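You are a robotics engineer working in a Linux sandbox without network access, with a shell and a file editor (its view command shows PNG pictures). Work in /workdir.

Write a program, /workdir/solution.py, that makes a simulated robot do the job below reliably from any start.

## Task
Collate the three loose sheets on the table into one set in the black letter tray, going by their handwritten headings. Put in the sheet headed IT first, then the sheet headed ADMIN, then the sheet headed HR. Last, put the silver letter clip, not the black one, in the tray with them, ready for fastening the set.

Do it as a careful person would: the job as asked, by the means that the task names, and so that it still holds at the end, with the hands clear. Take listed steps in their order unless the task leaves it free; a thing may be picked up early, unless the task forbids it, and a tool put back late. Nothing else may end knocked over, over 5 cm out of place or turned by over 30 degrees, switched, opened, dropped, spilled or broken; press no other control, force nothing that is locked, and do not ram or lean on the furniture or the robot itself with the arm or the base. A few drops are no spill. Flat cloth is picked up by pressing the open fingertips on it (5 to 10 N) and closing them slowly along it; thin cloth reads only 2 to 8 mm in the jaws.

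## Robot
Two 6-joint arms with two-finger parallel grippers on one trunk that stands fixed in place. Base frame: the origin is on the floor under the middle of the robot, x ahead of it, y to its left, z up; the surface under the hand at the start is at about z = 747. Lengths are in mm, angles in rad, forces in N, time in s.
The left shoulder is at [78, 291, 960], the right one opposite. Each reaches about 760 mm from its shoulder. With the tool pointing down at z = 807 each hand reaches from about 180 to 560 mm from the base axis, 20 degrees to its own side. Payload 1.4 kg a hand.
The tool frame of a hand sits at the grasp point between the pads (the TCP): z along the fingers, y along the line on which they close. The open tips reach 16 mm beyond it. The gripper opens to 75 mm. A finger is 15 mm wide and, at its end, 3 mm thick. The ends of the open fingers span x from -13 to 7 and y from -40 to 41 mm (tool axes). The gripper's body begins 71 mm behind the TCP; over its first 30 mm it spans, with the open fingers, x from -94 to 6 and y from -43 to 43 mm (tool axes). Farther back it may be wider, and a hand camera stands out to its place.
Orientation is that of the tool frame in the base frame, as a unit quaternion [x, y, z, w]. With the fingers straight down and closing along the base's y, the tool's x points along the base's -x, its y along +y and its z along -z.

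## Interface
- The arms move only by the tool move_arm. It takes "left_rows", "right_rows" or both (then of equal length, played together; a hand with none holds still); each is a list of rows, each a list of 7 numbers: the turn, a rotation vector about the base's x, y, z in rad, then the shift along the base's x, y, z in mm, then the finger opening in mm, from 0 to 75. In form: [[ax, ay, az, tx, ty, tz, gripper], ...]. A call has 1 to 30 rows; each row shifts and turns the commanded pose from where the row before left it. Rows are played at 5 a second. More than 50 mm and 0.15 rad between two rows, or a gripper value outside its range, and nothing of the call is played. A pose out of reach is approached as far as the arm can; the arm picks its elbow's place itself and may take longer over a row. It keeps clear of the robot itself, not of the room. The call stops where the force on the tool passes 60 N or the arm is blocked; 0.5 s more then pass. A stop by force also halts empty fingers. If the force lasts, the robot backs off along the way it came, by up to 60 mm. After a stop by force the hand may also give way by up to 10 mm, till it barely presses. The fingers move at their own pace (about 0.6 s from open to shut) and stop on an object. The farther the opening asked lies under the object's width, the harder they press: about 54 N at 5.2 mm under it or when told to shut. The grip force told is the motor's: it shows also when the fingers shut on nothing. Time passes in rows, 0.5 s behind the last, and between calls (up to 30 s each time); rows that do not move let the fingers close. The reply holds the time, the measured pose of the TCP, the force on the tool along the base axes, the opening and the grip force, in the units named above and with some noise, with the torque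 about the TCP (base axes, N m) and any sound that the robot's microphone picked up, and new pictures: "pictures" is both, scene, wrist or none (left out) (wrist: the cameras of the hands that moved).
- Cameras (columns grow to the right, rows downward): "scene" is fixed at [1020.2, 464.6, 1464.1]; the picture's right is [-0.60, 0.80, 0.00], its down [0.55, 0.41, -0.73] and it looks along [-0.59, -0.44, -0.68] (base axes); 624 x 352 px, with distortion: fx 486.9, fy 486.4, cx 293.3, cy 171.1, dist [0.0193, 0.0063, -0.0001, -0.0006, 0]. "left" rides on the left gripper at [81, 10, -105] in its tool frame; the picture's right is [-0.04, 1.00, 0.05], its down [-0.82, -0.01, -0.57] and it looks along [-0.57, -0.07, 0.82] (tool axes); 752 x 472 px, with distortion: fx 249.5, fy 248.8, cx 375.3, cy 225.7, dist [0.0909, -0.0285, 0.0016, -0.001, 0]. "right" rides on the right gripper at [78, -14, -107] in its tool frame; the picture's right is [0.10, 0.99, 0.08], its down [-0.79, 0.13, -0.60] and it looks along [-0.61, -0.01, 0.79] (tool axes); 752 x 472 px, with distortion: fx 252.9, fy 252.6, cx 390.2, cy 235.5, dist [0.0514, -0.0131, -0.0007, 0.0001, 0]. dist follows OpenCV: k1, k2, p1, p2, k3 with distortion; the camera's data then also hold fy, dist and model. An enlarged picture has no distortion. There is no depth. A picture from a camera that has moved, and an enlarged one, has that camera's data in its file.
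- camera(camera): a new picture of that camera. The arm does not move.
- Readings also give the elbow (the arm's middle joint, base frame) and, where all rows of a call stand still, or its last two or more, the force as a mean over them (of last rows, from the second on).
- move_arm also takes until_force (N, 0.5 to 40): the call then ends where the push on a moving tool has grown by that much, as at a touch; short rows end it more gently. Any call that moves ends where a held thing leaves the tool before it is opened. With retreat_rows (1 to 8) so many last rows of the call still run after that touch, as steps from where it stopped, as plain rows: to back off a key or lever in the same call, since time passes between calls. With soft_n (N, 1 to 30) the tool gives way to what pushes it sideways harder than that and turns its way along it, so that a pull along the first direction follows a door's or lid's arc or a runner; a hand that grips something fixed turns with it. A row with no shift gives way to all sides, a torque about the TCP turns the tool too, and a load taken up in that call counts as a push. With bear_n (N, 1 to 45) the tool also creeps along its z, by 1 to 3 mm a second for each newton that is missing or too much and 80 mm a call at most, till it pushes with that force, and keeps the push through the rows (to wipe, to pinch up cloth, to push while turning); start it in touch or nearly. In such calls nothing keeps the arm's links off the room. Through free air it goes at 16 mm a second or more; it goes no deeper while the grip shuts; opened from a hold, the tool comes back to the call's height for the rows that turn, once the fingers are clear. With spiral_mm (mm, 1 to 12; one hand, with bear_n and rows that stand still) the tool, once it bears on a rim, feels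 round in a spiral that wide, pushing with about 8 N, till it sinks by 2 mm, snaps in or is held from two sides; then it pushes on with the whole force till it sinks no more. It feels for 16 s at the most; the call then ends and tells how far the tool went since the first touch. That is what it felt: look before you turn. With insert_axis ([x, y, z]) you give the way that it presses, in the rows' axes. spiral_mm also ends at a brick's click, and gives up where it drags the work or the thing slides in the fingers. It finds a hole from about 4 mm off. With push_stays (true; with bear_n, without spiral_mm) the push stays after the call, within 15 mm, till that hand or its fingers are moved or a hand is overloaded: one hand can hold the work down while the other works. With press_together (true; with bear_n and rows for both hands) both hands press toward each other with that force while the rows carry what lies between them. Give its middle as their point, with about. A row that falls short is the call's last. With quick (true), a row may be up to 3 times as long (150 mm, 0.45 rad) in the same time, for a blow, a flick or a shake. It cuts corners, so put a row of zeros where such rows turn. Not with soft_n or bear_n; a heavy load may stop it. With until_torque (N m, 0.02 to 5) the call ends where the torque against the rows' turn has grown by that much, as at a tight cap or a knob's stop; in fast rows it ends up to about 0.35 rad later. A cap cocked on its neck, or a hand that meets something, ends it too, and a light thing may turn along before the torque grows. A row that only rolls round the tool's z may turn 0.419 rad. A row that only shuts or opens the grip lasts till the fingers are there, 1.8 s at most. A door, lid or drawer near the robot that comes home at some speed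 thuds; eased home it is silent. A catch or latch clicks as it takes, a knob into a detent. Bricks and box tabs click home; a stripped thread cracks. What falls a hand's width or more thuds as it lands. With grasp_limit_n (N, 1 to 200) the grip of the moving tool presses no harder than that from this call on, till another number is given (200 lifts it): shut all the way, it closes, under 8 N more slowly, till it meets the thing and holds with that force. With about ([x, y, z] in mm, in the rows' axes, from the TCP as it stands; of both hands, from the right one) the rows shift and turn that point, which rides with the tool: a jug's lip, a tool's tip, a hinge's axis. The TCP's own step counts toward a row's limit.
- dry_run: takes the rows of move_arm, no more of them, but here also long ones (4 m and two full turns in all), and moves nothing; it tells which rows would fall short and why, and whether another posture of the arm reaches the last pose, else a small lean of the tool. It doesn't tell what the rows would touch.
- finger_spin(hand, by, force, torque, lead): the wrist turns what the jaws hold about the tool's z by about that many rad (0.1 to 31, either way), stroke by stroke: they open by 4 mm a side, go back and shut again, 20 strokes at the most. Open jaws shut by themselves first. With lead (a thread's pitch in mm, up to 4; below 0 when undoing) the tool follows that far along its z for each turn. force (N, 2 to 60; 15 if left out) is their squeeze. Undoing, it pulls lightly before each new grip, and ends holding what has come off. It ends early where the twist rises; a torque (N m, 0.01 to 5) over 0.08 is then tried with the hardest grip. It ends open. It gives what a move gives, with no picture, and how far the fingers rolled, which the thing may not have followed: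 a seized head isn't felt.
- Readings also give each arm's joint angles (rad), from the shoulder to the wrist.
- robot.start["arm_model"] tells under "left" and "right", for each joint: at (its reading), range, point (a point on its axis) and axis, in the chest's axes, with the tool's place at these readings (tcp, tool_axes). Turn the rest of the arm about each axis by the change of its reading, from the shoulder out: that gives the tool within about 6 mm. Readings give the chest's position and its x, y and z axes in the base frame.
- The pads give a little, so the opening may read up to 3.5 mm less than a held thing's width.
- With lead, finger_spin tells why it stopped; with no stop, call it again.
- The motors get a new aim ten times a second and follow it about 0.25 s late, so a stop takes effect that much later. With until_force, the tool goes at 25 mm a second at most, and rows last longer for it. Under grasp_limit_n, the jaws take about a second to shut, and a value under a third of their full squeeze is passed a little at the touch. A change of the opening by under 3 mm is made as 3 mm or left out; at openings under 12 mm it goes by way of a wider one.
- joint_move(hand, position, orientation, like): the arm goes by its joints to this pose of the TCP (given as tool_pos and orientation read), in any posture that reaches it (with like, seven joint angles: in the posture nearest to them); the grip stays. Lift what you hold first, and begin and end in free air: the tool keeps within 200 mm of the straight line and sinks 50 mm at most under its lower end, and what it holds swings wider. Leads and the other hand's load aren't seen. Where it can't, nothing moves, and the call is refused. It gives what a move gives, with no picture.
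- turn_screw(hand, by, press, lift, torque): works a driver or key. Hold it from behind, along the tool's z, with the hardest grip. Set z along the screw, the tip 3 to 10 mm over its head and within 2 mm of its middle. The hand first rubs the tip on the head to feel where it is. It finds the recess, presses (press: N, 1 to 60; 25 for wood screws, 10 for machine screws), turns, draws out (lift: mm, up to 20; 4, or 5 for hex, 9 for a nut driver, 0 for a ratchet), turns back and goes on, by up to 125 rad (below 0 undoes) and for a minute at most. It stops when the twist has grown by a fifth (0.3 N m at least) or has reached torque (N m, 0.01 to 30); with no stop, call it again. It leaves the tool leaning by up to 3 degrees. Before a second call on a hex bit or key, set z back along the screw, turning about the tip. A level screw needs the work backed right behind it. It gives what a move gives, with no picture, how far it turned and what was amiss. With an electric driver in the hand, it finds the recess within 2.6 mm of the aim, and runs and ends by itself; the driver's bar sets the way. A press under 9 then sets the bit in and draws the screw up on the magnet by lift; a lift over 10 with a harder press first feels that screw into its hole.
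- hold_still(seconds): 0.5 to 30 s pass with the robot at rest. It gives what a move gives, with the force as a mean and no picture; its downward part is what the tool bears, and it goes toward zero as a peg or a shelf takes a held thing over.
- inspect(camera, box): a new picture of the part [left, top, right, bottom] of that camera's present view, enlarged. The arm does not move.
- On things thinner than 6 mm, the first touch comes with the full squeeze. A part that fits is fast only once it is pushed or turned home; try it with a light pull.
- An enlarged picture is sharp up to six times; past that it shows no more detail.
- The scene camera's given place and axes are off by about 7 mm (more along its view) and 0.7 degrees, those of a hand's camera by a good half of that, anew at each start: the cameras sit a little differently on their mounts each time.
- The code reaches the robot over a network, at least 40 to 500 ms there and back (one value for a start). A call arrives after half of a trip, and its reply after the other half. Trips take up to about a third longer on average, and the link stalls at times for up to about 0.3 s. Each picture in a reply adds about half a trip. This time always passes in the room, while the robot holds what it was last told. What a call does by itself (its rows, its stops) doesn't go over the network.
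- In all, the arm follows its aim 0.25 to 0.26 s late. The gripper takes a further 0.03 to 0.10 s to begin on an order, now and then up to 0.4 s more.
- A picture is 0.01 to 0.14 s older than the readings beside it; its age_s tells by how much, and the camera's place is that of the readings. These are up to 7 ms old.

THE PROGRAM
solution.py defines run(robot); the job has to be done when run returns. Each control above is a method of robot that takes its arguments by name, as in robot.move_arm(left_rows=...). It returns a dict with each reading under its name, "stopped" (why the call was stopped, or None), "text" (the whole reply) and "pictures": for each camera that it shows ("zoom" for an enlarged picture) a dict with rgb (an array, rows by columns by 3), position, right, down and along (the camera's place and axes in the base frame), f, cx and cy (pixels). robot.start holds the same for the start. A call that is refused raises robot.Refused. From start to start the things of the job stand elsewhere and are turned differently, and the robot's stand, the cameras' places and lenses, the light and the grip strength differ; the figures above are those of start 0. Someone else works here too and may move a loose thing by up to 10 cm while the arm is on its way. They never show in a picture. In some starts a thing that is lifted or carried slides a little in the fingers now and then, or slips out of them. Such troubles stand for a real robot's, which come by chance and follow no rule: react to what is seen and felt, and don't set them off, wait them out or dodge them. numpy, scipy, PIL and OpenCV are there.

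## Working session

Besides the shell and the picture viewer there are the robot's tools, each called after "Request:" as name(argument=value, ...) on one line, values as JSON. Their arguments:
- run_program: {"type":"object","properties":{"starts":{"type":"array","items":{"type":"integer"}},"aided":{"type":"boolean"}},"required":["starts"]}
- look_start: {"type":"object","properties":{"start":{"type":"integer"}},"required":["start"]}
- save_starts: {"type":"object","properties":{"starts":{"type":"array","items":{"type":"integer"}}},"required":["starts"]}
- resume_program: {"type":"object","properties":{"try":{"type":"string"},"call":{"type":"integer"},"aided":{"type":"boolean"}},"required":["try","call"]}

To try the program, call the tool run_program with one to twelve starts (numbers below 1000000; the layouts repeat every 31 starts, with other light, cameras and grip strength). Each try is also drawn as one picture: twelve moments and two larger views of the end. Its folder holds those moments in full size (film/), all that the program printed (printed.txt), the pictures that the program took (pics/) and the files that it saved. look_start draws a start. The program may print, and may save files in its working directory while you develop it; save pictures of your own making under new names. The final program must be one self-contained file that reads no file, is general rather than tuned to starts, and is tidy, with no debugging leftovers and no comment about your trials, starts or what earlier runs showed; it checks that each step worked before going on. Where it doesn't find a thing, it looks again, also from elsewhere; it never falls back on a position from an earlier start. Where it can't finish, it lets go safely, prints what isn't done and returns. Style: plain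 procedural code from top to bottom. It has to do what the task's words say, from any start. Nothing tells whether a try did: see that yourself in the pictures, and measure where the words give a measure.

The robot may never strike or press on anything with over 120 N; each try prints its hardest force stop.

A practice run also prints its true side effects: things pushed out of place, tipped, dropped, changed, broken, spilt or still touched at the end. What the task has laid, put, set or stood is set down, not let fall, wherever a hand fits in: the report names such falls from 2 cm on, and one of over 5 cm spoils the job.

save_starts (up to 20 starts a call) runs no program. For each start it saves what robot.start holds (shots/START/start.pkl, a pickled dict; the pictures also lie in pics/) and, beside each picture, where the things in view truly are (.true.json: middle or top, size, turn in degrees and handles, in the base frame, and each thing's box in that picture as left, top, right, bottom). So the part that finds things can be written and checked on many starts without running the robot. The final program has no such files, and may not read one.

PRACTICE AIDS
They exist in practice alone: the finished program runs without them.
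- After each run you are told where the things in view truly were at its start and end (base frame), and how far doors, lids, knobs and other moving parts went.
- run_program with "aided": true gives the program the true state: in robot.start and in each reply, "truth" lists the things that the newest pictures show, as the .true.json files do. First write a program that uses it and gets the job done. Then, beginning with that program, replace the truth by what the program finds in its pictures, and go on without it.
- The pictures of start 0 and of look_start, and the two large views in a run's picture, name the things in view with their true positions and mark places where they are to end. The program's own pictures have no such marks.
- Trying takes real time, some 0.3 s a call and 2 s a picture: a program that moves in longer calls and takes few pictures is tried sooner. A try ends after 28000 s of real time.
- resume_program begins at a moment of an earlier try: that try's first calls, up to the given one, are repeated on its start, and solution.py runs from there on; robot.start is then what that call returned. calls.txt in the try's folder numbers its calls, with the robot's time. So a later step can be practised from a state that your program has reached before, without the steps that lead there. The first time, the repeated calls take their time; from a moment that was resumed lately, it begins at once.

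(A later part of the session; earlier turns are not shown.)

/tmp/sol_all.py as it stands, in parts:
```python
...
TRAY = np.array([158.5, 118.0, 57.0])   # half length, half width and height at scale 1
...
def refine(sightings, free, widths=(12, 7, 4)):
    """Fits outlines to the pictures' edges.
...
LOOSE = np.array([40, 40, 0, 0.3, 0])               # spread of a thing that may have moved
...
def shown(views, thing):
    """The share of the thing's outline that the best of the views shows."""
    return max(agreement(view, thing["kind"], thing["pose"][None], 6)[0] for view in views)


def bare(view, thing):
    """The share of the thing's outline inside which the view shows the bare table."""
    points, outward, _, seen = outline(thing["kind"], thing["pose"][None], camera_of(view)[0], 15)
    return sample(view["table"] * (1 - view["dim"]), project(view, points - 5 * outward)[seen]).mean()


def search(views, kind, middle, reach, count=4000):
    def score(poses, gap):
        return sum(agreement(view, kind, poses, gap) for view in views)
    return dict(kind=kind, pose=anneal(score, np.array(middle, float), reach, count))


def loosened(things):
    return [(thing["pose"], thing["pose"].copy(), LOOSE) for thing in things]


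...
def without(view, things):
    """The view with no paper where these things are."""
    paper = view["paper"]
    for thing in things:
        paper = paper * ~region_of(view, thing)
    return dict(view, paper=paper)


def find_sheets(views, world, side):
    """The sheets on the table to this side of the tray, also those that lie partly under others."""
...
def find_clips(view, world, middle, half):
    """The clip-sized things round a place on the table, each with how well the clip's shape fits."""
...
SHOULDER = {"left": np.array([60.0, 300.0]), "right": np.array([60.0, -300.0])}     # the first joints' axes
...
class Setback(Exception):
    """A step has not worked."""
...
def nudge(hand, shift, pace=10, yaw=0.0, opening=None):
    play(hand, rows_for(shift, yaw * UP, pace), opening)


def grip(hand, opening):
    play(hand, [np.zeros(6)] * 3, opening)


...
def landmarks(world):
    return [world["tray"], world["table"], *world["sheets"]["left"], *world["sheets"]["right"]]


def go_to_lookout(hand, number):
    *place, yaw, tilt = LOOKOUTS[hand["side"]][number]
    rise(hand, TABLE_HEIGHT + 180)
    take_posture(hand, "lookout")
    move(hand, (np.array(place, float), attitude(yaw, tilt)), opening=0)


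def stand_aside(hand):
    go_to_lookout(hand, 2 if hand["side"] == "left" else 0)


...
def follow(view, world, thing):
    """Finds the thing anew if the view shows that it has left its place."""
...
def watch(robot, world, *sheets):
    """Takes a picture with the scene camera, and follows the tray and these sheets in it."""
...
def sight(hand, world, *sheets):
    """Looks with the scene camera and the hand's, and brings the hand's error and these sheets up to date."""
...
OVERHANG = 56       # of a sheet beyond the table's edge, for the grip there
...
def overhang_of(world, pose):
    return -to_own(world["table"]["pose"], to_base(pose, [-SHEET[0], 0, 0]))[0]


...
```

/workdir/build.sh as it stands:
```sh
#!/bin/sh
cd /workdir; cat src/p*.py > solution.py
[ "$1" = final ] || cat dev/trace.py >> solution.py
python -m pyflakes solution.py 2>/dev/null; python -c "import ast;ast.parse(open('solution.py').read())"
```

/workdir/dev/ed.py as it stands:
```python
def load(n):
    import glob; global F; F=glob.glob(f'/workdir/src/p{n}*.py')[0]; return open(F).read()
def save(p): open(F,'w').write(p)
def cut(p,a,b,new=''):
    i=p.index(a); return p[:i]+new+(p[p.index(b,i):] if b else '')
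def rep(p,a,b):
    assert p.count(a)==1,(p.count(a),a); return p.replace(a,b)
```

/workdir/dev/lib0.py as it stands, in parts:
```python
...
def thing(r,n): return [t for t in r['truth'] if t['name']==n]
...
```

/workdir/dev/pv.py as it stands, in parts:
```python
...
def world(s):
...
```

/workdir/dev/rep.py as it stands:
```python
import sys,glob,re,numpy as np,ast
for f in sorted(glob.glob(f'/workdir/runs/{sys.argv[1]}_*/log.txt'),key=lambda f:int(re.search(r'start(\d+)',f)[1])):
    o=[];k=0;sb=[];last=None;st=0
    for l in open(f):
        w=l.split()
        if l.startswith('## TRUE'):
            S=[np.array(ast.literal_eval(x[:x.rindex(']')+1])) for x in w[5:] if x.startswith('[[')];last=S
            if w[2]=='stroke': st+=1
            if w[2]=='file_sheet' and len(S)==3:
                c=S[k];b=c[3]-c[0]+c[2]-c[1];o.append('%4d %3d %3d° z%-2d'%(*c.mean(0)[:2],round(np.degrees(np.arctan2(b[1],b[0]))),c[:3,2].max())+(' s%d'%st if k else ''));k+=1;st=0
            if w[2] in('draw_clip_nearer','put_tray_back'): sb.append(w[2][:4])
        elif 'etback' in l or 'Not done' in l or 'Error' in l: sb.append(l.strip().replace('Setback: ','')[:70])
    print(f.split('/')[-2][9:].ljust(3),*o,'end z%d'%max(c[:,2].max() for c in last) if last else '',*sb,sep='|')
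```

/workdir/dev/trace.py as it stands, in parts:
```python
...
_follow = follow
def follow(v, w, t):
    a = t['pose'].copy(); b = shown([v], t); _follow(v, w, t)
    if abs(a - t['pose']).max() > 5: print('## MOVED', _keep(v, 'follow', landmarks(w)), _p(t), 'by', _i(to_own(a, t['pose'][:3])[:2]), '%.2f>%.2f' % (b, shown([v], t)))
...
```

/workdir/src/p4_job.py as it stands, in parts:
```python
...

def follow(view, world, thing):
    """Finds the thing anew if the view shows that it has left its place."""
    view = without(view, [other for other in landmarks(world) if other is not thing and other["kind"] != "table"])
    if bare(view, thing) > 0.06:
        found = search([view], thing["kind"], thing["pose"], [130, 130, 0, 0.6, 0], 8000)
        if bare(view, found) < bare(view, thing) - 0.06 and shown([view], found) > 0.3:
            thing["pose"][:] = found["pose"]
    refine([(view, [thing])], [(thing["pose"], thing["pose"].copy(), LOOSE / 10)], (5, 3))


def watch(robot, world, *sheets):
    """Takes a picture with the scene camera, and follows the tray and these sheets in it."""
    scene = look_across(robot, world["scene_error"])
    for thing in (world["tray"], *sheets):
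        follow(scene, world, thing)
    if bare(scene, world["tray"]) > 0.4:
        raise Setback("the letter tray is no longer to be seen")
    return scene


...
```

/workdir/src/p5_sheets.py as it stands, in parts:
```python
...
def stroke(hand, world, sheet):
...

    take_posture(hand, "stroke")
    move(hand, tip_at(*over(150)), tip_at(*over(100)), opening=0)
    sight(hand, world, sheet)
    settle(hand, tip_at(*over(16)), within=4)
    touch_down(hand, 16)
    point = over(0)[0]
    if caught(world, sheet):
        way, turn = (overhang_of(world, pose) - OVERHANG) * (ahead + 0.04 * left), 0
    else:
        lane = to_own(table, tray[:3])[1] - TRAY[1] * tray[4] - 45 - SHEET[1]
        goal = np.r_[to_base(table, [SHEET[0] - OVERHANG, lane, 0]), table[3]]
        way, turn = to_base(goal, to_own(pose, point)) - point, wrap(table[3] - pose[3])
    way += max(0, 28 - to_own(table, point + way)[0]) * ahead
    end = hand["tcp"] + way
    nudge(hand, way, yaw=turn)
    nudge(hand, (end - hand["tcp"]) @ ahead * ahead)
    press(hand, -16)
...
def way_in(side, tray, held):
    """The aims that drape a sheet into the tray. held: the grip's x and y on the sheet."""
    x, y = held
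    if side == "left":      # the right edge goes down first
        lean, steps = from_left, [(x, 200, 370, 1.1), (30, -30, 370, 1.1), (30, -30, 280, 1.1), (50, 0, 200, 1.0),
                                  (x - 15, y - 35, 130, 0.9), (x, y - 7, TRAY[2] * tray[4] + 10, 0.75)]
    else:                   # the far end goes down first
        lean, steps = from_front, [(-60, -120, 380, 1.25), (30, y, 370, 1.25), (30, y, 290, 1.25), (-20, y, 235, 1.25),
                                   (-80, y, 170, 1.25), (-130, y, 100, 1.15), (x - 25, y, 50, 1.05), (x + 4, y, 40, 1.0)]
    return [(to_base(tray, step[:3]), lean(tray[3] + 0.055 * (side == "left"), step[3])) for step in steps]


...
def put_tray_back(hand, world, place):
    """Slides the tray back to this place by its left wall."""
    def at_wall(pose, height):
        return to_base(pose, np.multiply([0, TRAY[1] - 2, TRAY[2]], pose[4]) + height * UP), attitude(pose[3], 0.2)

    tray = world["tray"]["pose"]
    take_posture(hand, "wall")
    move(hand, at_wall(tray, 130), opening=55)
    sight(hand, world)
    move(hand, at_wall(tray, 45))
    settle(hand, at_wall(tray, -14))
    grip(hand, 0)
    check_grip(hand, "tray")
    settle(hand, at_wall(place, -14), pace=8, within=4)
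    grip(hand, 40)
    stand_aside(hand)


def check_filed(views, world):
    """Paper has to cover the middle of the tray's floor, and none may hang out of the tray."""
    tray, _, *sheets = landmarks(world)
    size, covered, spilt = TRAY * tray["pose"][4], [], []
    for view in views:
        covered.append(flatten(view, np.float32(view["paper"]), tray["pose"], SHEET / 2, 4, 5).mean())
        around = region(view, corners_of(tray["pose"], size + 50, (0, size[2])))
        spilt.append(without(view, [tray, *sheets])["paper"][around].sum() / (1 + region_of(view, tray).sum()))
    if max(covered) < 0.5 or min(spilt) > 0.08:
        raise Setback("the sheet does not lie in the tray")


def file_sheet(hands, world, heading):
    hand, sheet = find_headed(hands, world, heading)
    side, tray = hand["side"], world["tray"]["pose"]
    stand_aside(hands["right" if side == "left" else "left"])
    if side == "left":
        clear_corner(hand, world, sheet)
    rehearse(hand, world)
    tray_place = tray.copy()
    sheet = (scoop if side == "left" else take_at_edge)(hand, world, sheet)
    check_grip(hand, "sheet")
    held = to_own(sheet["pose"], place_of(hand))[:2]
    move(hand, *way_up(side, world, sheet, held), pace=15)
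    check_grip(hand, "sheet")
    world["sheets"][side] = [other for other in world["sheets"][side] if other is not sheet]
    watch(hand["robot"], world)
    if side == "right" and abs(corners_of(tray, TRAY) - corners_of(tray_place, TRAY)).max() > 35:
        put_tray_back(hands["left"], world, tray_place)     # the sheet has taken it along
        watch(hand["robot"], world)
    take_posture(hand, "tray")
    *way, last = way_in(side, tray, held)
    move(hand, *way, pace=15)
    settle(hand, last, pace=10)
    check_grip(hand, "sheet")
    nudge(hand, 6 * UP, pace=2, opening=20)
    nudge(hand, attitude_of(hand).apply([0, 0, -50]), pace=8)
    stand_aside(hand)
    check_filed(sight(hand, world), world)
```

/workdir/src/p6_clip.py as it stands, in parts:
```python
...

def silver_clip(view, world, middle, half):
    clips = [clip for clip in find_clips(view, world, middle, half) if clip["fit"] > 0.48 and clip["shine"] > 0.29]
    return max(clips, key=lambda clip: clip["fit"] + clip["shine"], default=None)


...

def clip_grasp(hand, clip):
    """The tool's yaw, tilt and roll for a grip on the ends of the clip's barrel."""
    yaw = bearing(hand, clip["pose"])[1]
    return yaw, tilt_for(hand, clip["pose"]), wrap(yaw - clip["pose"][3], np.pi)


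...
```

View /workdir/v/a.png

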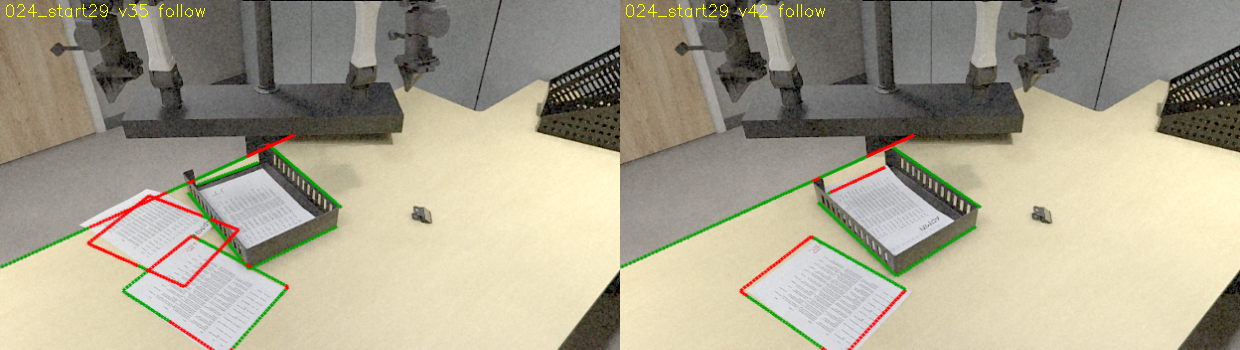

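```bash
cd /workdir && python - <<'E'
import sys;sys.path.insert(0,'dev')
from ed import *
p=load(4)
p=cut(p,'def follow','def watch','''def follow(view, world, thing):
    """Finds the thing anew if the view shows that it has left its place."""
    view = without(view, [other for other in landmarks(world) if other is not thing and other["kind"] != "table"])
    if bare(view, thing) > 0.06 or shown([view], thing) < 0.3:
        found = search([view], thing["kind"], thing["pose"], [130, 130, 0, 0.6, 0], 8000)
        gone = bare(view, found) < bare(view, thing) - 0.06
        if shown([view], found) > (0.3 if gone else 0.65):
            refine([(view, [found])], loosened([found]))
            thing["pose"][:] = found["pose"]
    refine([(view, [thing])], [(thing["pose"], thing["pose"].copy(), LOOSE / 10)], (5, 3))


''');save(p)
p=load(5)
p=rep(p,'''    grip(hand, 40)
    stand_aside(hand)
''','''    tray[:] = place
    grip(hand, 40)
    stand_aside(hand)
    refine([(watch(hand["robot"], world), [world["tray"]])], loosened([world["tray"]]))
''')
p=rep(p,'''taken it along
        watch(hand["robot"], world)
''','''taken it along
''')
p=rep(p,'''        way, turn = (overhang_of(world, pose) - OVERHANG) * (ahead + 0.04 * left), 0
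''','''        nudge(hand, 10 * left, pace=4)      # this eases the corner off the wall's inside
        way, turn = (overhang_of(world, pose) - OVERHANG) * ahead, 0
''')
p=rep(p,'(x, y - 7, TRAY','(x, y, TRAY');p=rep(p,'(x + 4, y, 40','(x + 6, y, 40')
p=rep(p,'''    tray, _, *sheets = landmarks(world)
''','''    world["sheets"] = {side: find_sheets(views, world, side) for side in SHOULDER}
    tray, _, *sheets = landmarks(world)
''')
save(p)
p=load(6)
p=cut(p,'def silver_clip','def clip_grasp','''CLIP_FIT = 0.48     # the least fit of a clip's shape
SILVER = 0.27       # the least shine of polished metal, against the table's brightness


def find_clip(hand, world):
    for number in (2, 0, 1):
        go_to_lookout(hand, number)
        clips = find_clips(sight(hand, world)[1], world, SHOULDER[hand["side"]] + [400, 50], 320)
        clips = [clip for clip in clips if clip["fit"] > CLIP_FIT and clip["shine"] > SILVER]
        if clips:
            return max(clips, key=lambda clip: clip["fit"] + 0.3 * clip["shine"])
    raise Setback("the silver clip is not to be seen")


def clip_near(view, world, clip):
    """The clip as a closer view shows it. There it may mirror the black gripper, so only its shape counts."""
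    clips = [found for found in find_clips(view, world, clip["pose"], 150) if found["fit"] > CLIP_FIT]
    if not clips:
        raise Setback("the clip is no longer where it was seen")
    return max(clips, key=lambda found: found["fit"] - np.linalg.norm(found["pose"][:2] - clip["pose"][:2]) / 500)


''');save(p)
E
./build.sh
```

```text
(no output)
```

Request:
run_program(starts=[10,2,29,23,17,1,28,30], aided=true)

```text
start 10: the program ran to its end; ended at 468 s after 254 calls; force stops 0; side effects: none; picture: runs/027_start10/film.png
truly, at the start (base frame, mm): document middle [340.0, 202.0, 753.0], its own corners [[163.0, 243.0, 754.0], [243.0, 49.0, 755.0], [518.0, 161.0, 752.0], [438.0, 355.0, 758.0]], 100% lying open; tray top [531.0, 8.0, 756.0], turned -52.0 degrees; document middle [713.0, -189.0, 753.0], its own corners [[549.0, -267.0, 754.0], [732.0, -370.0, 752.0], [877.0, -111.0, 753.0], [694.0, -8.0, 757.0]], 100% lying open; document middle [774.0, -156.0, 753.0], its own corners [[600.0, -209.0, 752.0], [766.0, -338.0, 754.0], [948.0, -104.0, 755.0], [783.0, 25.0, 756.0]], 100% lying open; letter clip middle [537.0, 319.0, 760.0], turned -75.0 degrees; silver clip jaw middle [530.0, 317.0, 765.0], turned to -0.0 degrees (shut 0.0, open 30.0); letter tray middle [531.0, 8.0, 785.0], turned -52.0 degrees
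truly, at the end (base frame, mm): document middle [527.0, 11.0, 757.0], its own corners [[345.0, 2.0, 758.0], [475.0, -163.0, 758.0], [708.0, 20.0, 756.0], [579.0, 185.0, 759.0]], 100% lying open; tray top [531.0, 8.0, 756.0], turned -52.0 degrees; document middle [531.0, 9.0, 757.0], its own corners [[350.0, 7.0, 758.0], [472.0, -163.0, 758.0], [713.0, 10.0, 757.0], [591.0, 180.0, 758.0]], 100% lying open; document middle [531.0, 12.0, 758.0], its own corners [[350.0, 2.0, 758.0], [480.0, -162.0, 760.0], [713.0, 22.0, 760.0], [582.0, 186.0, 762.0]], 100% lying open; letter clip middle [504.0, 15.0, 765.0], turned -115.0 degrees
truly, parts that move: silver clip jaw turns from 0 (shut) to 30 (open) degrees: -0 at the start, -0 to -0 on the way, -0 at the end; punch lever turns from 0 (shut) to 30 (open) degrees: -0 at the start, -0 to -0 on the way, -0 at the end; clear key slides from 0 (shut) to 2 (open) mm: -0 at the start, -0 to -0 on the way, -0 at the end; one key slides from 0 (shut) to 2 (open) mm: -0 at the start, -0 to -0 on the way, -0 at the end; zero key slides from 0 (shut) to 2 (open) mm: -0 at the start, -0 to -0 on the way, -0 at the end

start 2: the program ran to its end; ended at 515 s after 321 calls; force stops 0; side effects: none; picture: runs/027_start2/film.png
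truly, at the start (base frame, mm): document middle [303.0, 246.0, 756.0], its own corners [[125.0, 282.0, 757.0], [209.0, 90.0, 758.0], [481.0, 209.0, 761.0], [396.0, 401.0, 762.0]], 100% lying open; tray top [496.0, 59.0, 760.0], turned -50.0 degrees; document middle [688.0, -131.0, 757.0], its own corners [[527.0, -216.0, 757.0], [715.0, -311.0, 756.0], [849.0, -46.0, 756.0], [662.0, 49.0, 761.0]], 100% lying open; document middle [746.0, -97.0, 756.0], its own corners [[574.0, -156.0, 756.0], [744.0, -279.0, 757.0], [918.0, -38.0, 759.0], [748.0, 85.0, 759.0]], 100% lying open; letter clip middle [428.0, 446.0, 763.0], turned -2.0 degrees; silver clip jaw middle [428.0, 439.0, 768.0], turned to -0.0 degrees (shut 0.0, open 30.0); letter tray middle [496.0, 59.0, 791.0], turned -50.0 degrees
truly, at the end (base frame, mm): document middle [507.0, 44.0, 760.0], its own corners [[327.0, 21.0, 760.0], [469.0, -134.0, 763.0], [688.0, 67.0, 760.0], [546.0, 222.0, 762.0]], 100% lying open; tray top [496.0, 53.0, 760.0], turned -50.0 degrees; document middle [490.0, 56.0, 761.0], its own corners [[308.0, 43.0, 761.0], [441.0, -119.0, 762.0], [671.0, 68.0, 760.0], [538.0, 231.0, 763.0]], 100% lying open; document middle [496.0, 58.0, 761.0], its own corners [[315.0, 44.0, 762.0], [448.0, -118.0, 765.0], [677.0, 71.0, 763.0], [544.0, 233.0, 767.0]], 100% lying open; letter clip middle [463.0, 56.0, 769.0], turned -55.0 degrees; silver clip jaw middle [457.0, 51.0, 774.0], turned to -0.0 degrees (shut 0.0, open 30.0); letter tray middle [496.0, 53.0, 791.0], turned -50.0 degrees
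truly, parts that move: silver clip jaw turns from 0 (shut) to 30 (open) degrees: -0 at the start, -0 to -0 on the way, -0 at the end; punch lever turns from 0 (shut) to 30 (open) degrees: -0 at the start, -0 to -0 on the way, -0 at the end; clear key slides from 0 (shut) to 2 (open) mm: -0 at the start, -0 to -0 on the way, -0 at the end; one key slides from 0 (shut) to 2 (open) mm: -0 at the start, -0 to -0 on the way, -0 at the end; zero key slides from 0 (shut) to 2 (open) mm: -0 at the start, -0 to -0 on the way, -0 at the end

start 29: the program ran to its end; ended at 430 s after 291 calls; force stops 0; side effects: none; picture: runs/027_start29/film.png
truly, at the start (base frame, mm): document middle [297.0, 225.0, 746.0], its own corners [[119.0, 263.0, 748.0], [202.0, 70.0, 748.0], [475.0, 188.0, 750.0], [392.0, 380.0, 752.0]], 100% lying open; tray top [491.0, 36.0, 750.0], turned -51.0 degrees; document middle [679.0, -148.0, 747.0], its own corners [[510.0, -214.0, 747.0], [685.0, -330.0, 746.0], [848.0, -81.0, 746.0], [673.0, 33.0, 753.0]], 100% lying open; document middle [738.0, -124.0, 746.0], its own corners [[565.0, -180.0, 746.0], [734.0, -305.0, 748.0], [911.0, -67.0, 749.0], [742.0, 58.0, 749.0]], 100% lying open; letter clip middle [431.0, 407.0, 754.0], turned 174.0 degrees; silver clip jaw middle [431.0, 414.0, 759.0], turned to -0.0 degrees (shut 0.0, open 30.0); letter tray middle [491.0, 36.0, 780.0], turned -51.0 degrees
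truly, at the end (base frame, mm): document middle [469.0, 18.0, 750.0], its own corners [[287.0, 23.0, 751.0], [403.0, -152.0, 751.0], [650.0, 12.0, 750.0], [535.0, 187.0, 753.0]], 100% lying open; tray top [479.0, 19.0, 750.0], turned -54.0 degrees; document middle [469.0, 10.0, 751.0], its own corners [[287.0, 12.0, 752.0], [406.0, -161.0, 751.0], [651.0, 8.0, 750.0], [531.0, 180.0, 752.0]], 100% lying open; document middle [484.0, 27.0, 751.0], its own corners [[302.0, 25.0, 752.0], [425.0, -145.0, 753.0], [666.0, 29.0, 753.0], [543.0, 199.0, 756.0]], 100% lying open; letter clip middle [436.0, 15.0, 759.0], turned 119.0 degrees
truly, parts that move: silver clip jaw turns from 0 (shut) to 30 (open) degrees: -0 at the start, -0 to 0.1 on the way, -0 at the end; punch lever turns from 0 (shut) to 30 (open) degrees: -0 at the start, -0 to -0 on the way, -0 at the end; clear key slides from 0 (shut) to 2 (open) mm: -0 at the start, -0 to -0 on the way, -0 at the end; one key slides from 0 (shut) to 2 (open) mm: -0 at the start, -0 to -0 on the way, -0 at the end; zero key slides from 0 (shut) to 2 (open) mm: -0 at the start, -0 to -0 on the way, -0 at the end; four key slides from 0 (shut) to 2 (open) mm: -0 at the start, -0 to -0 on the way, -0 at the end

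start 23: the program ran to its end; ended at 460 s after 278 calls; force stops 0; side effects: none; picture: runs/027_start23/film.png
truly, at the start (base frame, mm): document middle [282.0, 265.0, 744.0], its own corners [[100.0, 271.0, 745.0], [216.0, 96.0, 746.0], [463.0, 260.0, 744.0], [347.0, 435.0, 749.0]], 100% lying open; tray top [507.0, 113.0, 747.0], turned -41.0 degrees; document middle [727.0, -42.0, 744.0], its own corners [[583.0, -153.0, 745.0], [783.0, -215.0, 744.0], [871.0, 69.0, 744.0], [671.0, 130.0, 748.0]], 100% lying open; document middle [778.0, 0.0, 744.0], its own corners [[618.0, -86.0, 744.0], [806.0, -180.0, 745.0], [938.0, 86.0, 747.0], [750.0, 179.0, 747.0]], 100% lying open; letter clip middle [561.0, 405.0, 751.0], turned 116.0 degrees; letter tray middle [507.0, 113.0, 776.0], turned -41.0 degrees; silver clip jaw middle [567.0, 408.0, 756.0], turned to -0.0 degrees (shut 0.0, open 30.0)
truly, at the end (base frame, mm): document middle [502.0, 119.0, 748.0], its own corners [[325.0, 79.0, 749.0], [481.0, -62.0, 749.0], [679.0, 159.0, 748.0], [523.0, 299.0, 750.0]], 100% lying open; tray top [510.0, 111.0, 747.0], turned -41.0 degrees; document middle [519.0, 111.0, 748.0], its own corners [[342.0, 70.0, 750.0], [498.0, -70.0, 748.0], [696.0, 151.0, 748.0], [540.0, 291.0, 748.0]], 100% lying open; document middle [520.0, 109.0, 749.0], its own corners [[343.0, 67.0, 750.0], [501.0, -72.0, 751.0], [697.0, 151.0, 751.0], [539.0, 289.0, 758.0]], 100% lying open; letter clip middle [474.0, 98.0, 756.0], turned 81.0 degrees; silver clip jaw middle [482.0, 97.0, 761.0], turned to -0.0 degrees (shut 0.0, open 30.0); letter tray middle [510.0, 111.0, 776.0], turned -41.0 degrees
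truly, parts that move: silver clip jaw turns from 0 (shut) to 30 (open) degrees: -0 at the start, -0 to -0 on the way, -0 at the end; clear key slides from 0 (shut) to 2 (open) mm: -0 at the start, -0 to -0 on the way, -0 at the end

start 17: the program ran to its end; ended at 531 s after 275 calls; force stops 0; side effects: none; picture: runs/027_start17/film.png
truly, at the start (base frame, mm): document middle [279.0, 274.0, 756.0], its own corners [[97.0, 277.0, 757.0], [216.0, 104.0, 758.0], [461.0, 272.0, 755.0], [343.0, 445.0, 761.0]], 100% lying open; tray top [506.0, 125.0, 759.0], turned -40.0 degrees; document middle [727.0, -33.0, 756.0], its own corners [[581.0, -142.0, 757.0], [781.0, -207.0, 755.0], [872.0, 76.0, 756.0], [672.0, 140.0, 755.0]], 100% lying open; document middle [779.0, 15.0, 755.0], its own corners [[620.0, -73.0, 755.0], [809.0, -164.0, 757.0], [938.0, 103.0, 758.0], [749.0, 194.0, 759.0]], 100% lying open; letter clip middle [450.0, 491.0, 763.0], turned 170.0 degrees; letter tray middle [506.0, 125.0, 785.0], turned -40.0 degrees; silver clip jaw middle [452.0, 498.0, 768.0], turned to -0.0 degrees (shut 0.0, open 30.0)
truly, at the end (base frame, mm): document middle [505.0, 120.0, 759.0], its own corners [[329.0, 73.0, 760.0], [491.0, -61.0, 761.0], [680.0, 168.0, 759.0], [518.0, 302.0, 762.0]], 100% lying open; tray top [506.0, 123.0, 759.0], turned -40.0 degrees; document middle [508.0, 115.0, 760.0], its own corners [[332.0, 69.0, 761.0], [492.0, -65.0, 773.0], [684.0, 161.0, 759.0], [523.0, 296.0, 762.0]], 100% lying open; document middle [510.0, 116.0, 761.0], its own corners [[334.0, 68.0, 761.0], [496.0, -64.0, 773.0], [685.0, 164.0, 762.0], [523.0, 297.0, 765.0]], 100% lying open; letter clip middle [465.0, 90.0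, 768.0], turned 116.0 degrees; letter tray middle [506.0, 123.0, 785.0], turned -40.0 degrees; silver clip jaw middle [471.0, 93.0, 773.0], turned to -0.0 degrees (shut 0.0, open 30.0)
truly, parts that move: silver clip jaw turns from 0 (shut) to 30 (open) degrees: -0 at the start, -0 to 0.2 on the way, -0 at the end; punch lever turns from 0 (shut) to 30 (open) degrees: -0 at the start, -0 to -0 on the way, -0 at the end

start 1: the program ran to its end; ended at 492 s after 312 calls; force stops 0; side effects: none; picture: runs/027_start1/film.png
truly, at the start (base frame, mm): document middle [289.0, 252.0, 749.0], its own corners [[111.0, 290.0, 750.0], [193.0, 97.0, 751.0], [467.0, 214.0, 749.0], [384.0, 406.0, 755.0]], 100% lying open; tray top [482.0, 61.0, 752.0], turned -51.0 degrees; document middle [667.0, -137.0, 749.0], its own corners [[504.0, -216.0, 750.0], [688.0, -317.0, 749.0], [831.0, -57.0, 749.0], [647.0, 44.0, 753.0]], 100% lying open; document middle [728.0, -100.0, 749.0], its own corners [[555.0, -155.0, 749.0], [723.0, -282.0, 750.0], [901.0, -44.0, 752.0], [734.0, 82.0, 752.0]], 100% lying open; letter clip middle [460.0, 391.0, 756.0], turned -91.0 degrees; letter tray middle [482.0, 61.0, 780.0], turned -51.0 degrees; silver clip jaw middle [453.0, 391.0, 761.0], turned to -0.0 degrees (shut 0.0, open 30.0)
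truly, at the end (base frame, mm): document middle [479.0, 65.0, 753.0], its own corners [[298.0, 53.0, 754.0], [429.0, -110.0, 753.0], [661.0, 76.0, 753.0], [529.0, 239.0, 756.0]], 100% lying open; tray top [484.0, 62.0, 752.0], turned -51.0 degrees; document middle [492.0, 63.0, 753.0], its own corners [[310.0, 53.0, 754.0], [441.0, -112.0, 753.0], [674.0, 73.0, 753.0], [543.0, 237.0, 754.0]], 100% lying open; document middle [487.0, 60.0, 754.0], its own corners [[306.0, 50.0, 755.0], [436.0, -115.0, 755.0], [669.0, 69.0, 756.0], [539.0, 234.0, 758.0]], 100% lying open; letter clip middle [445.0, 30.0, 761.0], turned -126.0 degrees; letter tray middle [484.0, 62.0, 780.0], turned -51.0 degrees
truly, parts that move: silver clip jaw turns from 0 (shut) to 30 (open) degrees: -0 at the start, -0 to 0.1 on the way, -0 at the end; punch lever turns from 0 (shut) to 30 (open) degrees: -0 at the start, -0 to -0 on the way, -0 at the end; clear key slides from 0 (shut) to 2 (open) mm: -0 at the start, -0 to -0 on the way, -0 at the end; one key slides from 0 (shut) to 2 (open) mm: -0 at the start, -0 to -0 on the way, -0 at the end; zero key slides from 0 (shut) to 2 (open) mm: -0 at the start, -0 to -0 on the way, -0 at the end

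start 28: the program ran to its end; ended at 506 s after 322 calls; force stops 0; side effects: none; picture: runs/027_start28/film.png
truly, at the start (base frame, mm): document middle [267.0, 287.0, 746.0], its own corners [[85.0, 300.0, 747.0], [194.0, 121.0, 748.0], [448.0, 274.0, 746.0], [340.0, 453.0, 752.0]], 100% lying open; tray top [485.0, 125.0, 750.0], turned -43.0 degrees; document middle [697.0, -35.0, 746.0], its own corners [[540.0, -127.0, 747.0], [731.0, -213.0, 746.0], [853.0, 58.0, 746.0], [662.0, 143.0, 750.0]], 100% lying open; document middle [751.0, -1.0, 746.0], its own corners [[587.0, -79.0, 746.0], [770.0, -181.0, 748.0], [914.0, 78.0, 749.0], [731.0, 180.0, 749.0]], 100% lying open; letter clip middle [549.0, 477.0, 753.0], turned 76.0 degrees; letter tray middle [485.0, 125.0, 778.0], turned -43.0 degrees; silver clip jaw middle [556.0, 476.0, 758.0], turned to -0.0 degrees (shut 0.0, open 30.0)
truly, at the end (base frame, mm): document middle [472.0, 131.0, 750.0], its own corners [[293.0, 97.0, 751.0], [445.0, -49.0, 750.0], [650.0, 165.0, 750.0], [499.0, 310.0, 754.0]], 100% lying open; tray top [485.0, 125.0, 750.0], turned -43.0 degrees; document middle [491.0, 121.0, 750.0], its own corners [[312.0, 89.0, 751.0], [462.0, -58.0, 750.0], [670.0, 153.0, 750.0], [520.0, 301.0, 751.0]], 100% lying open; document middle [491.0, 134.0, 751.0], its own corners [[313.0, 95.0, 752.0], [468.0, -47.0, 752.0], [669.0, 172.0, 753.0], [514.0, 314.0, 756.0]], 100% lying open; letter clip middle [461.0, 116.0, 758.0], turned 13.0 degrees; letter tray middle [485.0, 125.0, 778.0], turned -43.0 degrees; silver clip jaw middle [463.0, 109.0, 763.0], turned to -0.0 degrees (shut 0.0, open 30.0)
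truly, parts that move: silver clip jaw turns from 0 (shut) to 30 (open) degrees: -0 at the start, -0 to 0.6 on the way, -0 at the end; punch lever turns from 0 (shut) to 30 (open) degrees: -0 at the start, -0 to -0 on the way, -0 at the end; clear key slides from 0 (shut) to 2 (open) mm: -0 at the start, -0 to -0 on the way, -0 at the end; one key slides from 0 (shut) to 2 (open) mm: -0 at the start, -0 to -0 on the way, -0 at the end; zero key slides from 0 (shut) to 2 (open) mm: -0 at the start, -0 to -0 on the way, -0 at the end

start 30: the program ran to its end; ended at 558 s after 333 calls; force stops 0; side effects: none; picture: runs/027_start30/film.png
truly, at the start (base frame, mm): document middle [270.0, 264.0, 749.0], its own corners [[88.0, 269.0, 750.0], [204.0, 94.0, 751.0], [451.0, 258.0, 754.0], [335.0, 433.0, 754.0]], 100% lying open; tray top [493.0, 112.0, 753.0], turned -40.0 degrees; document middle [712.0, -45.0, 749.0], its own corners [[568.0, -155.0, 750.0], [768.0, -218.0, 748.0], [857.0, 65.0, 749.0], [657.0, 128.0, 754.0]], 100% lying open; document middle [765.0, 1.0, 749.0], its own corners [[606.0, -86.0, 748.0], [794.0, -179.0, 750.0], [925.0, 88.0, 752.0], [736.0, 180.0, 752.0]], 100% lying open; letter clip middle [364.0, 477.0, 756.0], turned 43.0 degrees; silver clip jaw middle [369.0, 472.0, 761.0], turned to -0.0 degrees (shut 0.0, open 30.0); letter tray middle [493.0, 112.0, 783.0], turned -40.0 degrees
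truly, at the end (base frame, mm): document middle [506.0, 105.0, 753.0], its own corners [[334.0, 46.0, 754.0], [505.0, -77.0, 754.0], [678.0, 164.0, 753.0], [508.0, 287.0, 756.0]], 100% lying open; tray top [494.0, 107.0, 753.0], turned -40.0 degrees; document middle [504.0, 105.0, 753.0], its own corners [[328.0, 61.0, 755.0], [486.0, -76.0, 753.0], [681.0, 148.0, 753.0], [522.0, 285.0, 755.0]], 100% lying open; document middle [508.0, 113.0, 754.0], its own corners [[331.0, 71.0, 755.0], [489.0, -68.0, 755.0], [685.0, 156.0, 756.0], [527.0, 294.0, 759.0]], 100% lying open; letter clip middle [450.0, 97.0, 761.0], turned -12.0 degrees; silver clip jaw middle [448.0, 90.0, 766.0], turned to -0.0 degrees (shut 0.0, open 30.0); letter tray middle [494.0, 107.0, 783.0], turned -40.0 degrees
truly, parts that move: silver clip jaw turns from 0 (shut) to 30 (open) degrees: -0 at the start, -0 to 0.1 on the way, -0 at the end; punch lever turns from 0 (shut) to 30 (open) degrees: -0 at the start, -0 to -0 on the way, -0 at the end; clear key slides from 0 (shut) to 2 (open) mm: -0 at the start, -0 to -0 on the way, -0 at the end; one key slides from 0 (shut) to 2 (open) mm: -0 at the start, -0 to -0 on the way, -0 at the end; zero key slides from 0 (shut) to 2 (open) mm: -0 at the start, -0 to -0 on the way, -0 at the end
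```

```bash
cd /workdir && python dev/rep.py 027
```

```text
1  |  -1   4   0° z7 |   8  -5  -1° z7  s2|   1  -4  -1° z8  s2|end z10|the clip has been moved
2  |   2 -16   3° z6 |  -3   5  -1° z10 s3|   2   2   0° z9  s2|end z11
10 |  -7   4   0° z7 |   0   0  -3° z7  s2|   2   2   0° z8  s2|end z10
17 |  -4   2   0° z6 |  -5  -3  -1° z13 s2|  -2  -4   0° z13 s2|end z18
23 |  -5  11  -1° z7 |   7  -7  -1° z7  s2|   5  -9   0° z8  s2|end z15|put_
28 |  -5  13  -1° z6 |   1  -7  -2° z6  s2|  10   2   0° z7  s2|end z10|the sheet is not in the fingers|the left arm was stopped: stopped in row 4 (left hand): the held thing
29 |  -9   5  -2° z6 | -13  -1  -1° z6  s2|   8   3   0° z7  s2|end z10
30 |   3  -5   4° z7 |   1  -4  -1° z7  s3|  10  -2  -2° z8  s2|end z11
```

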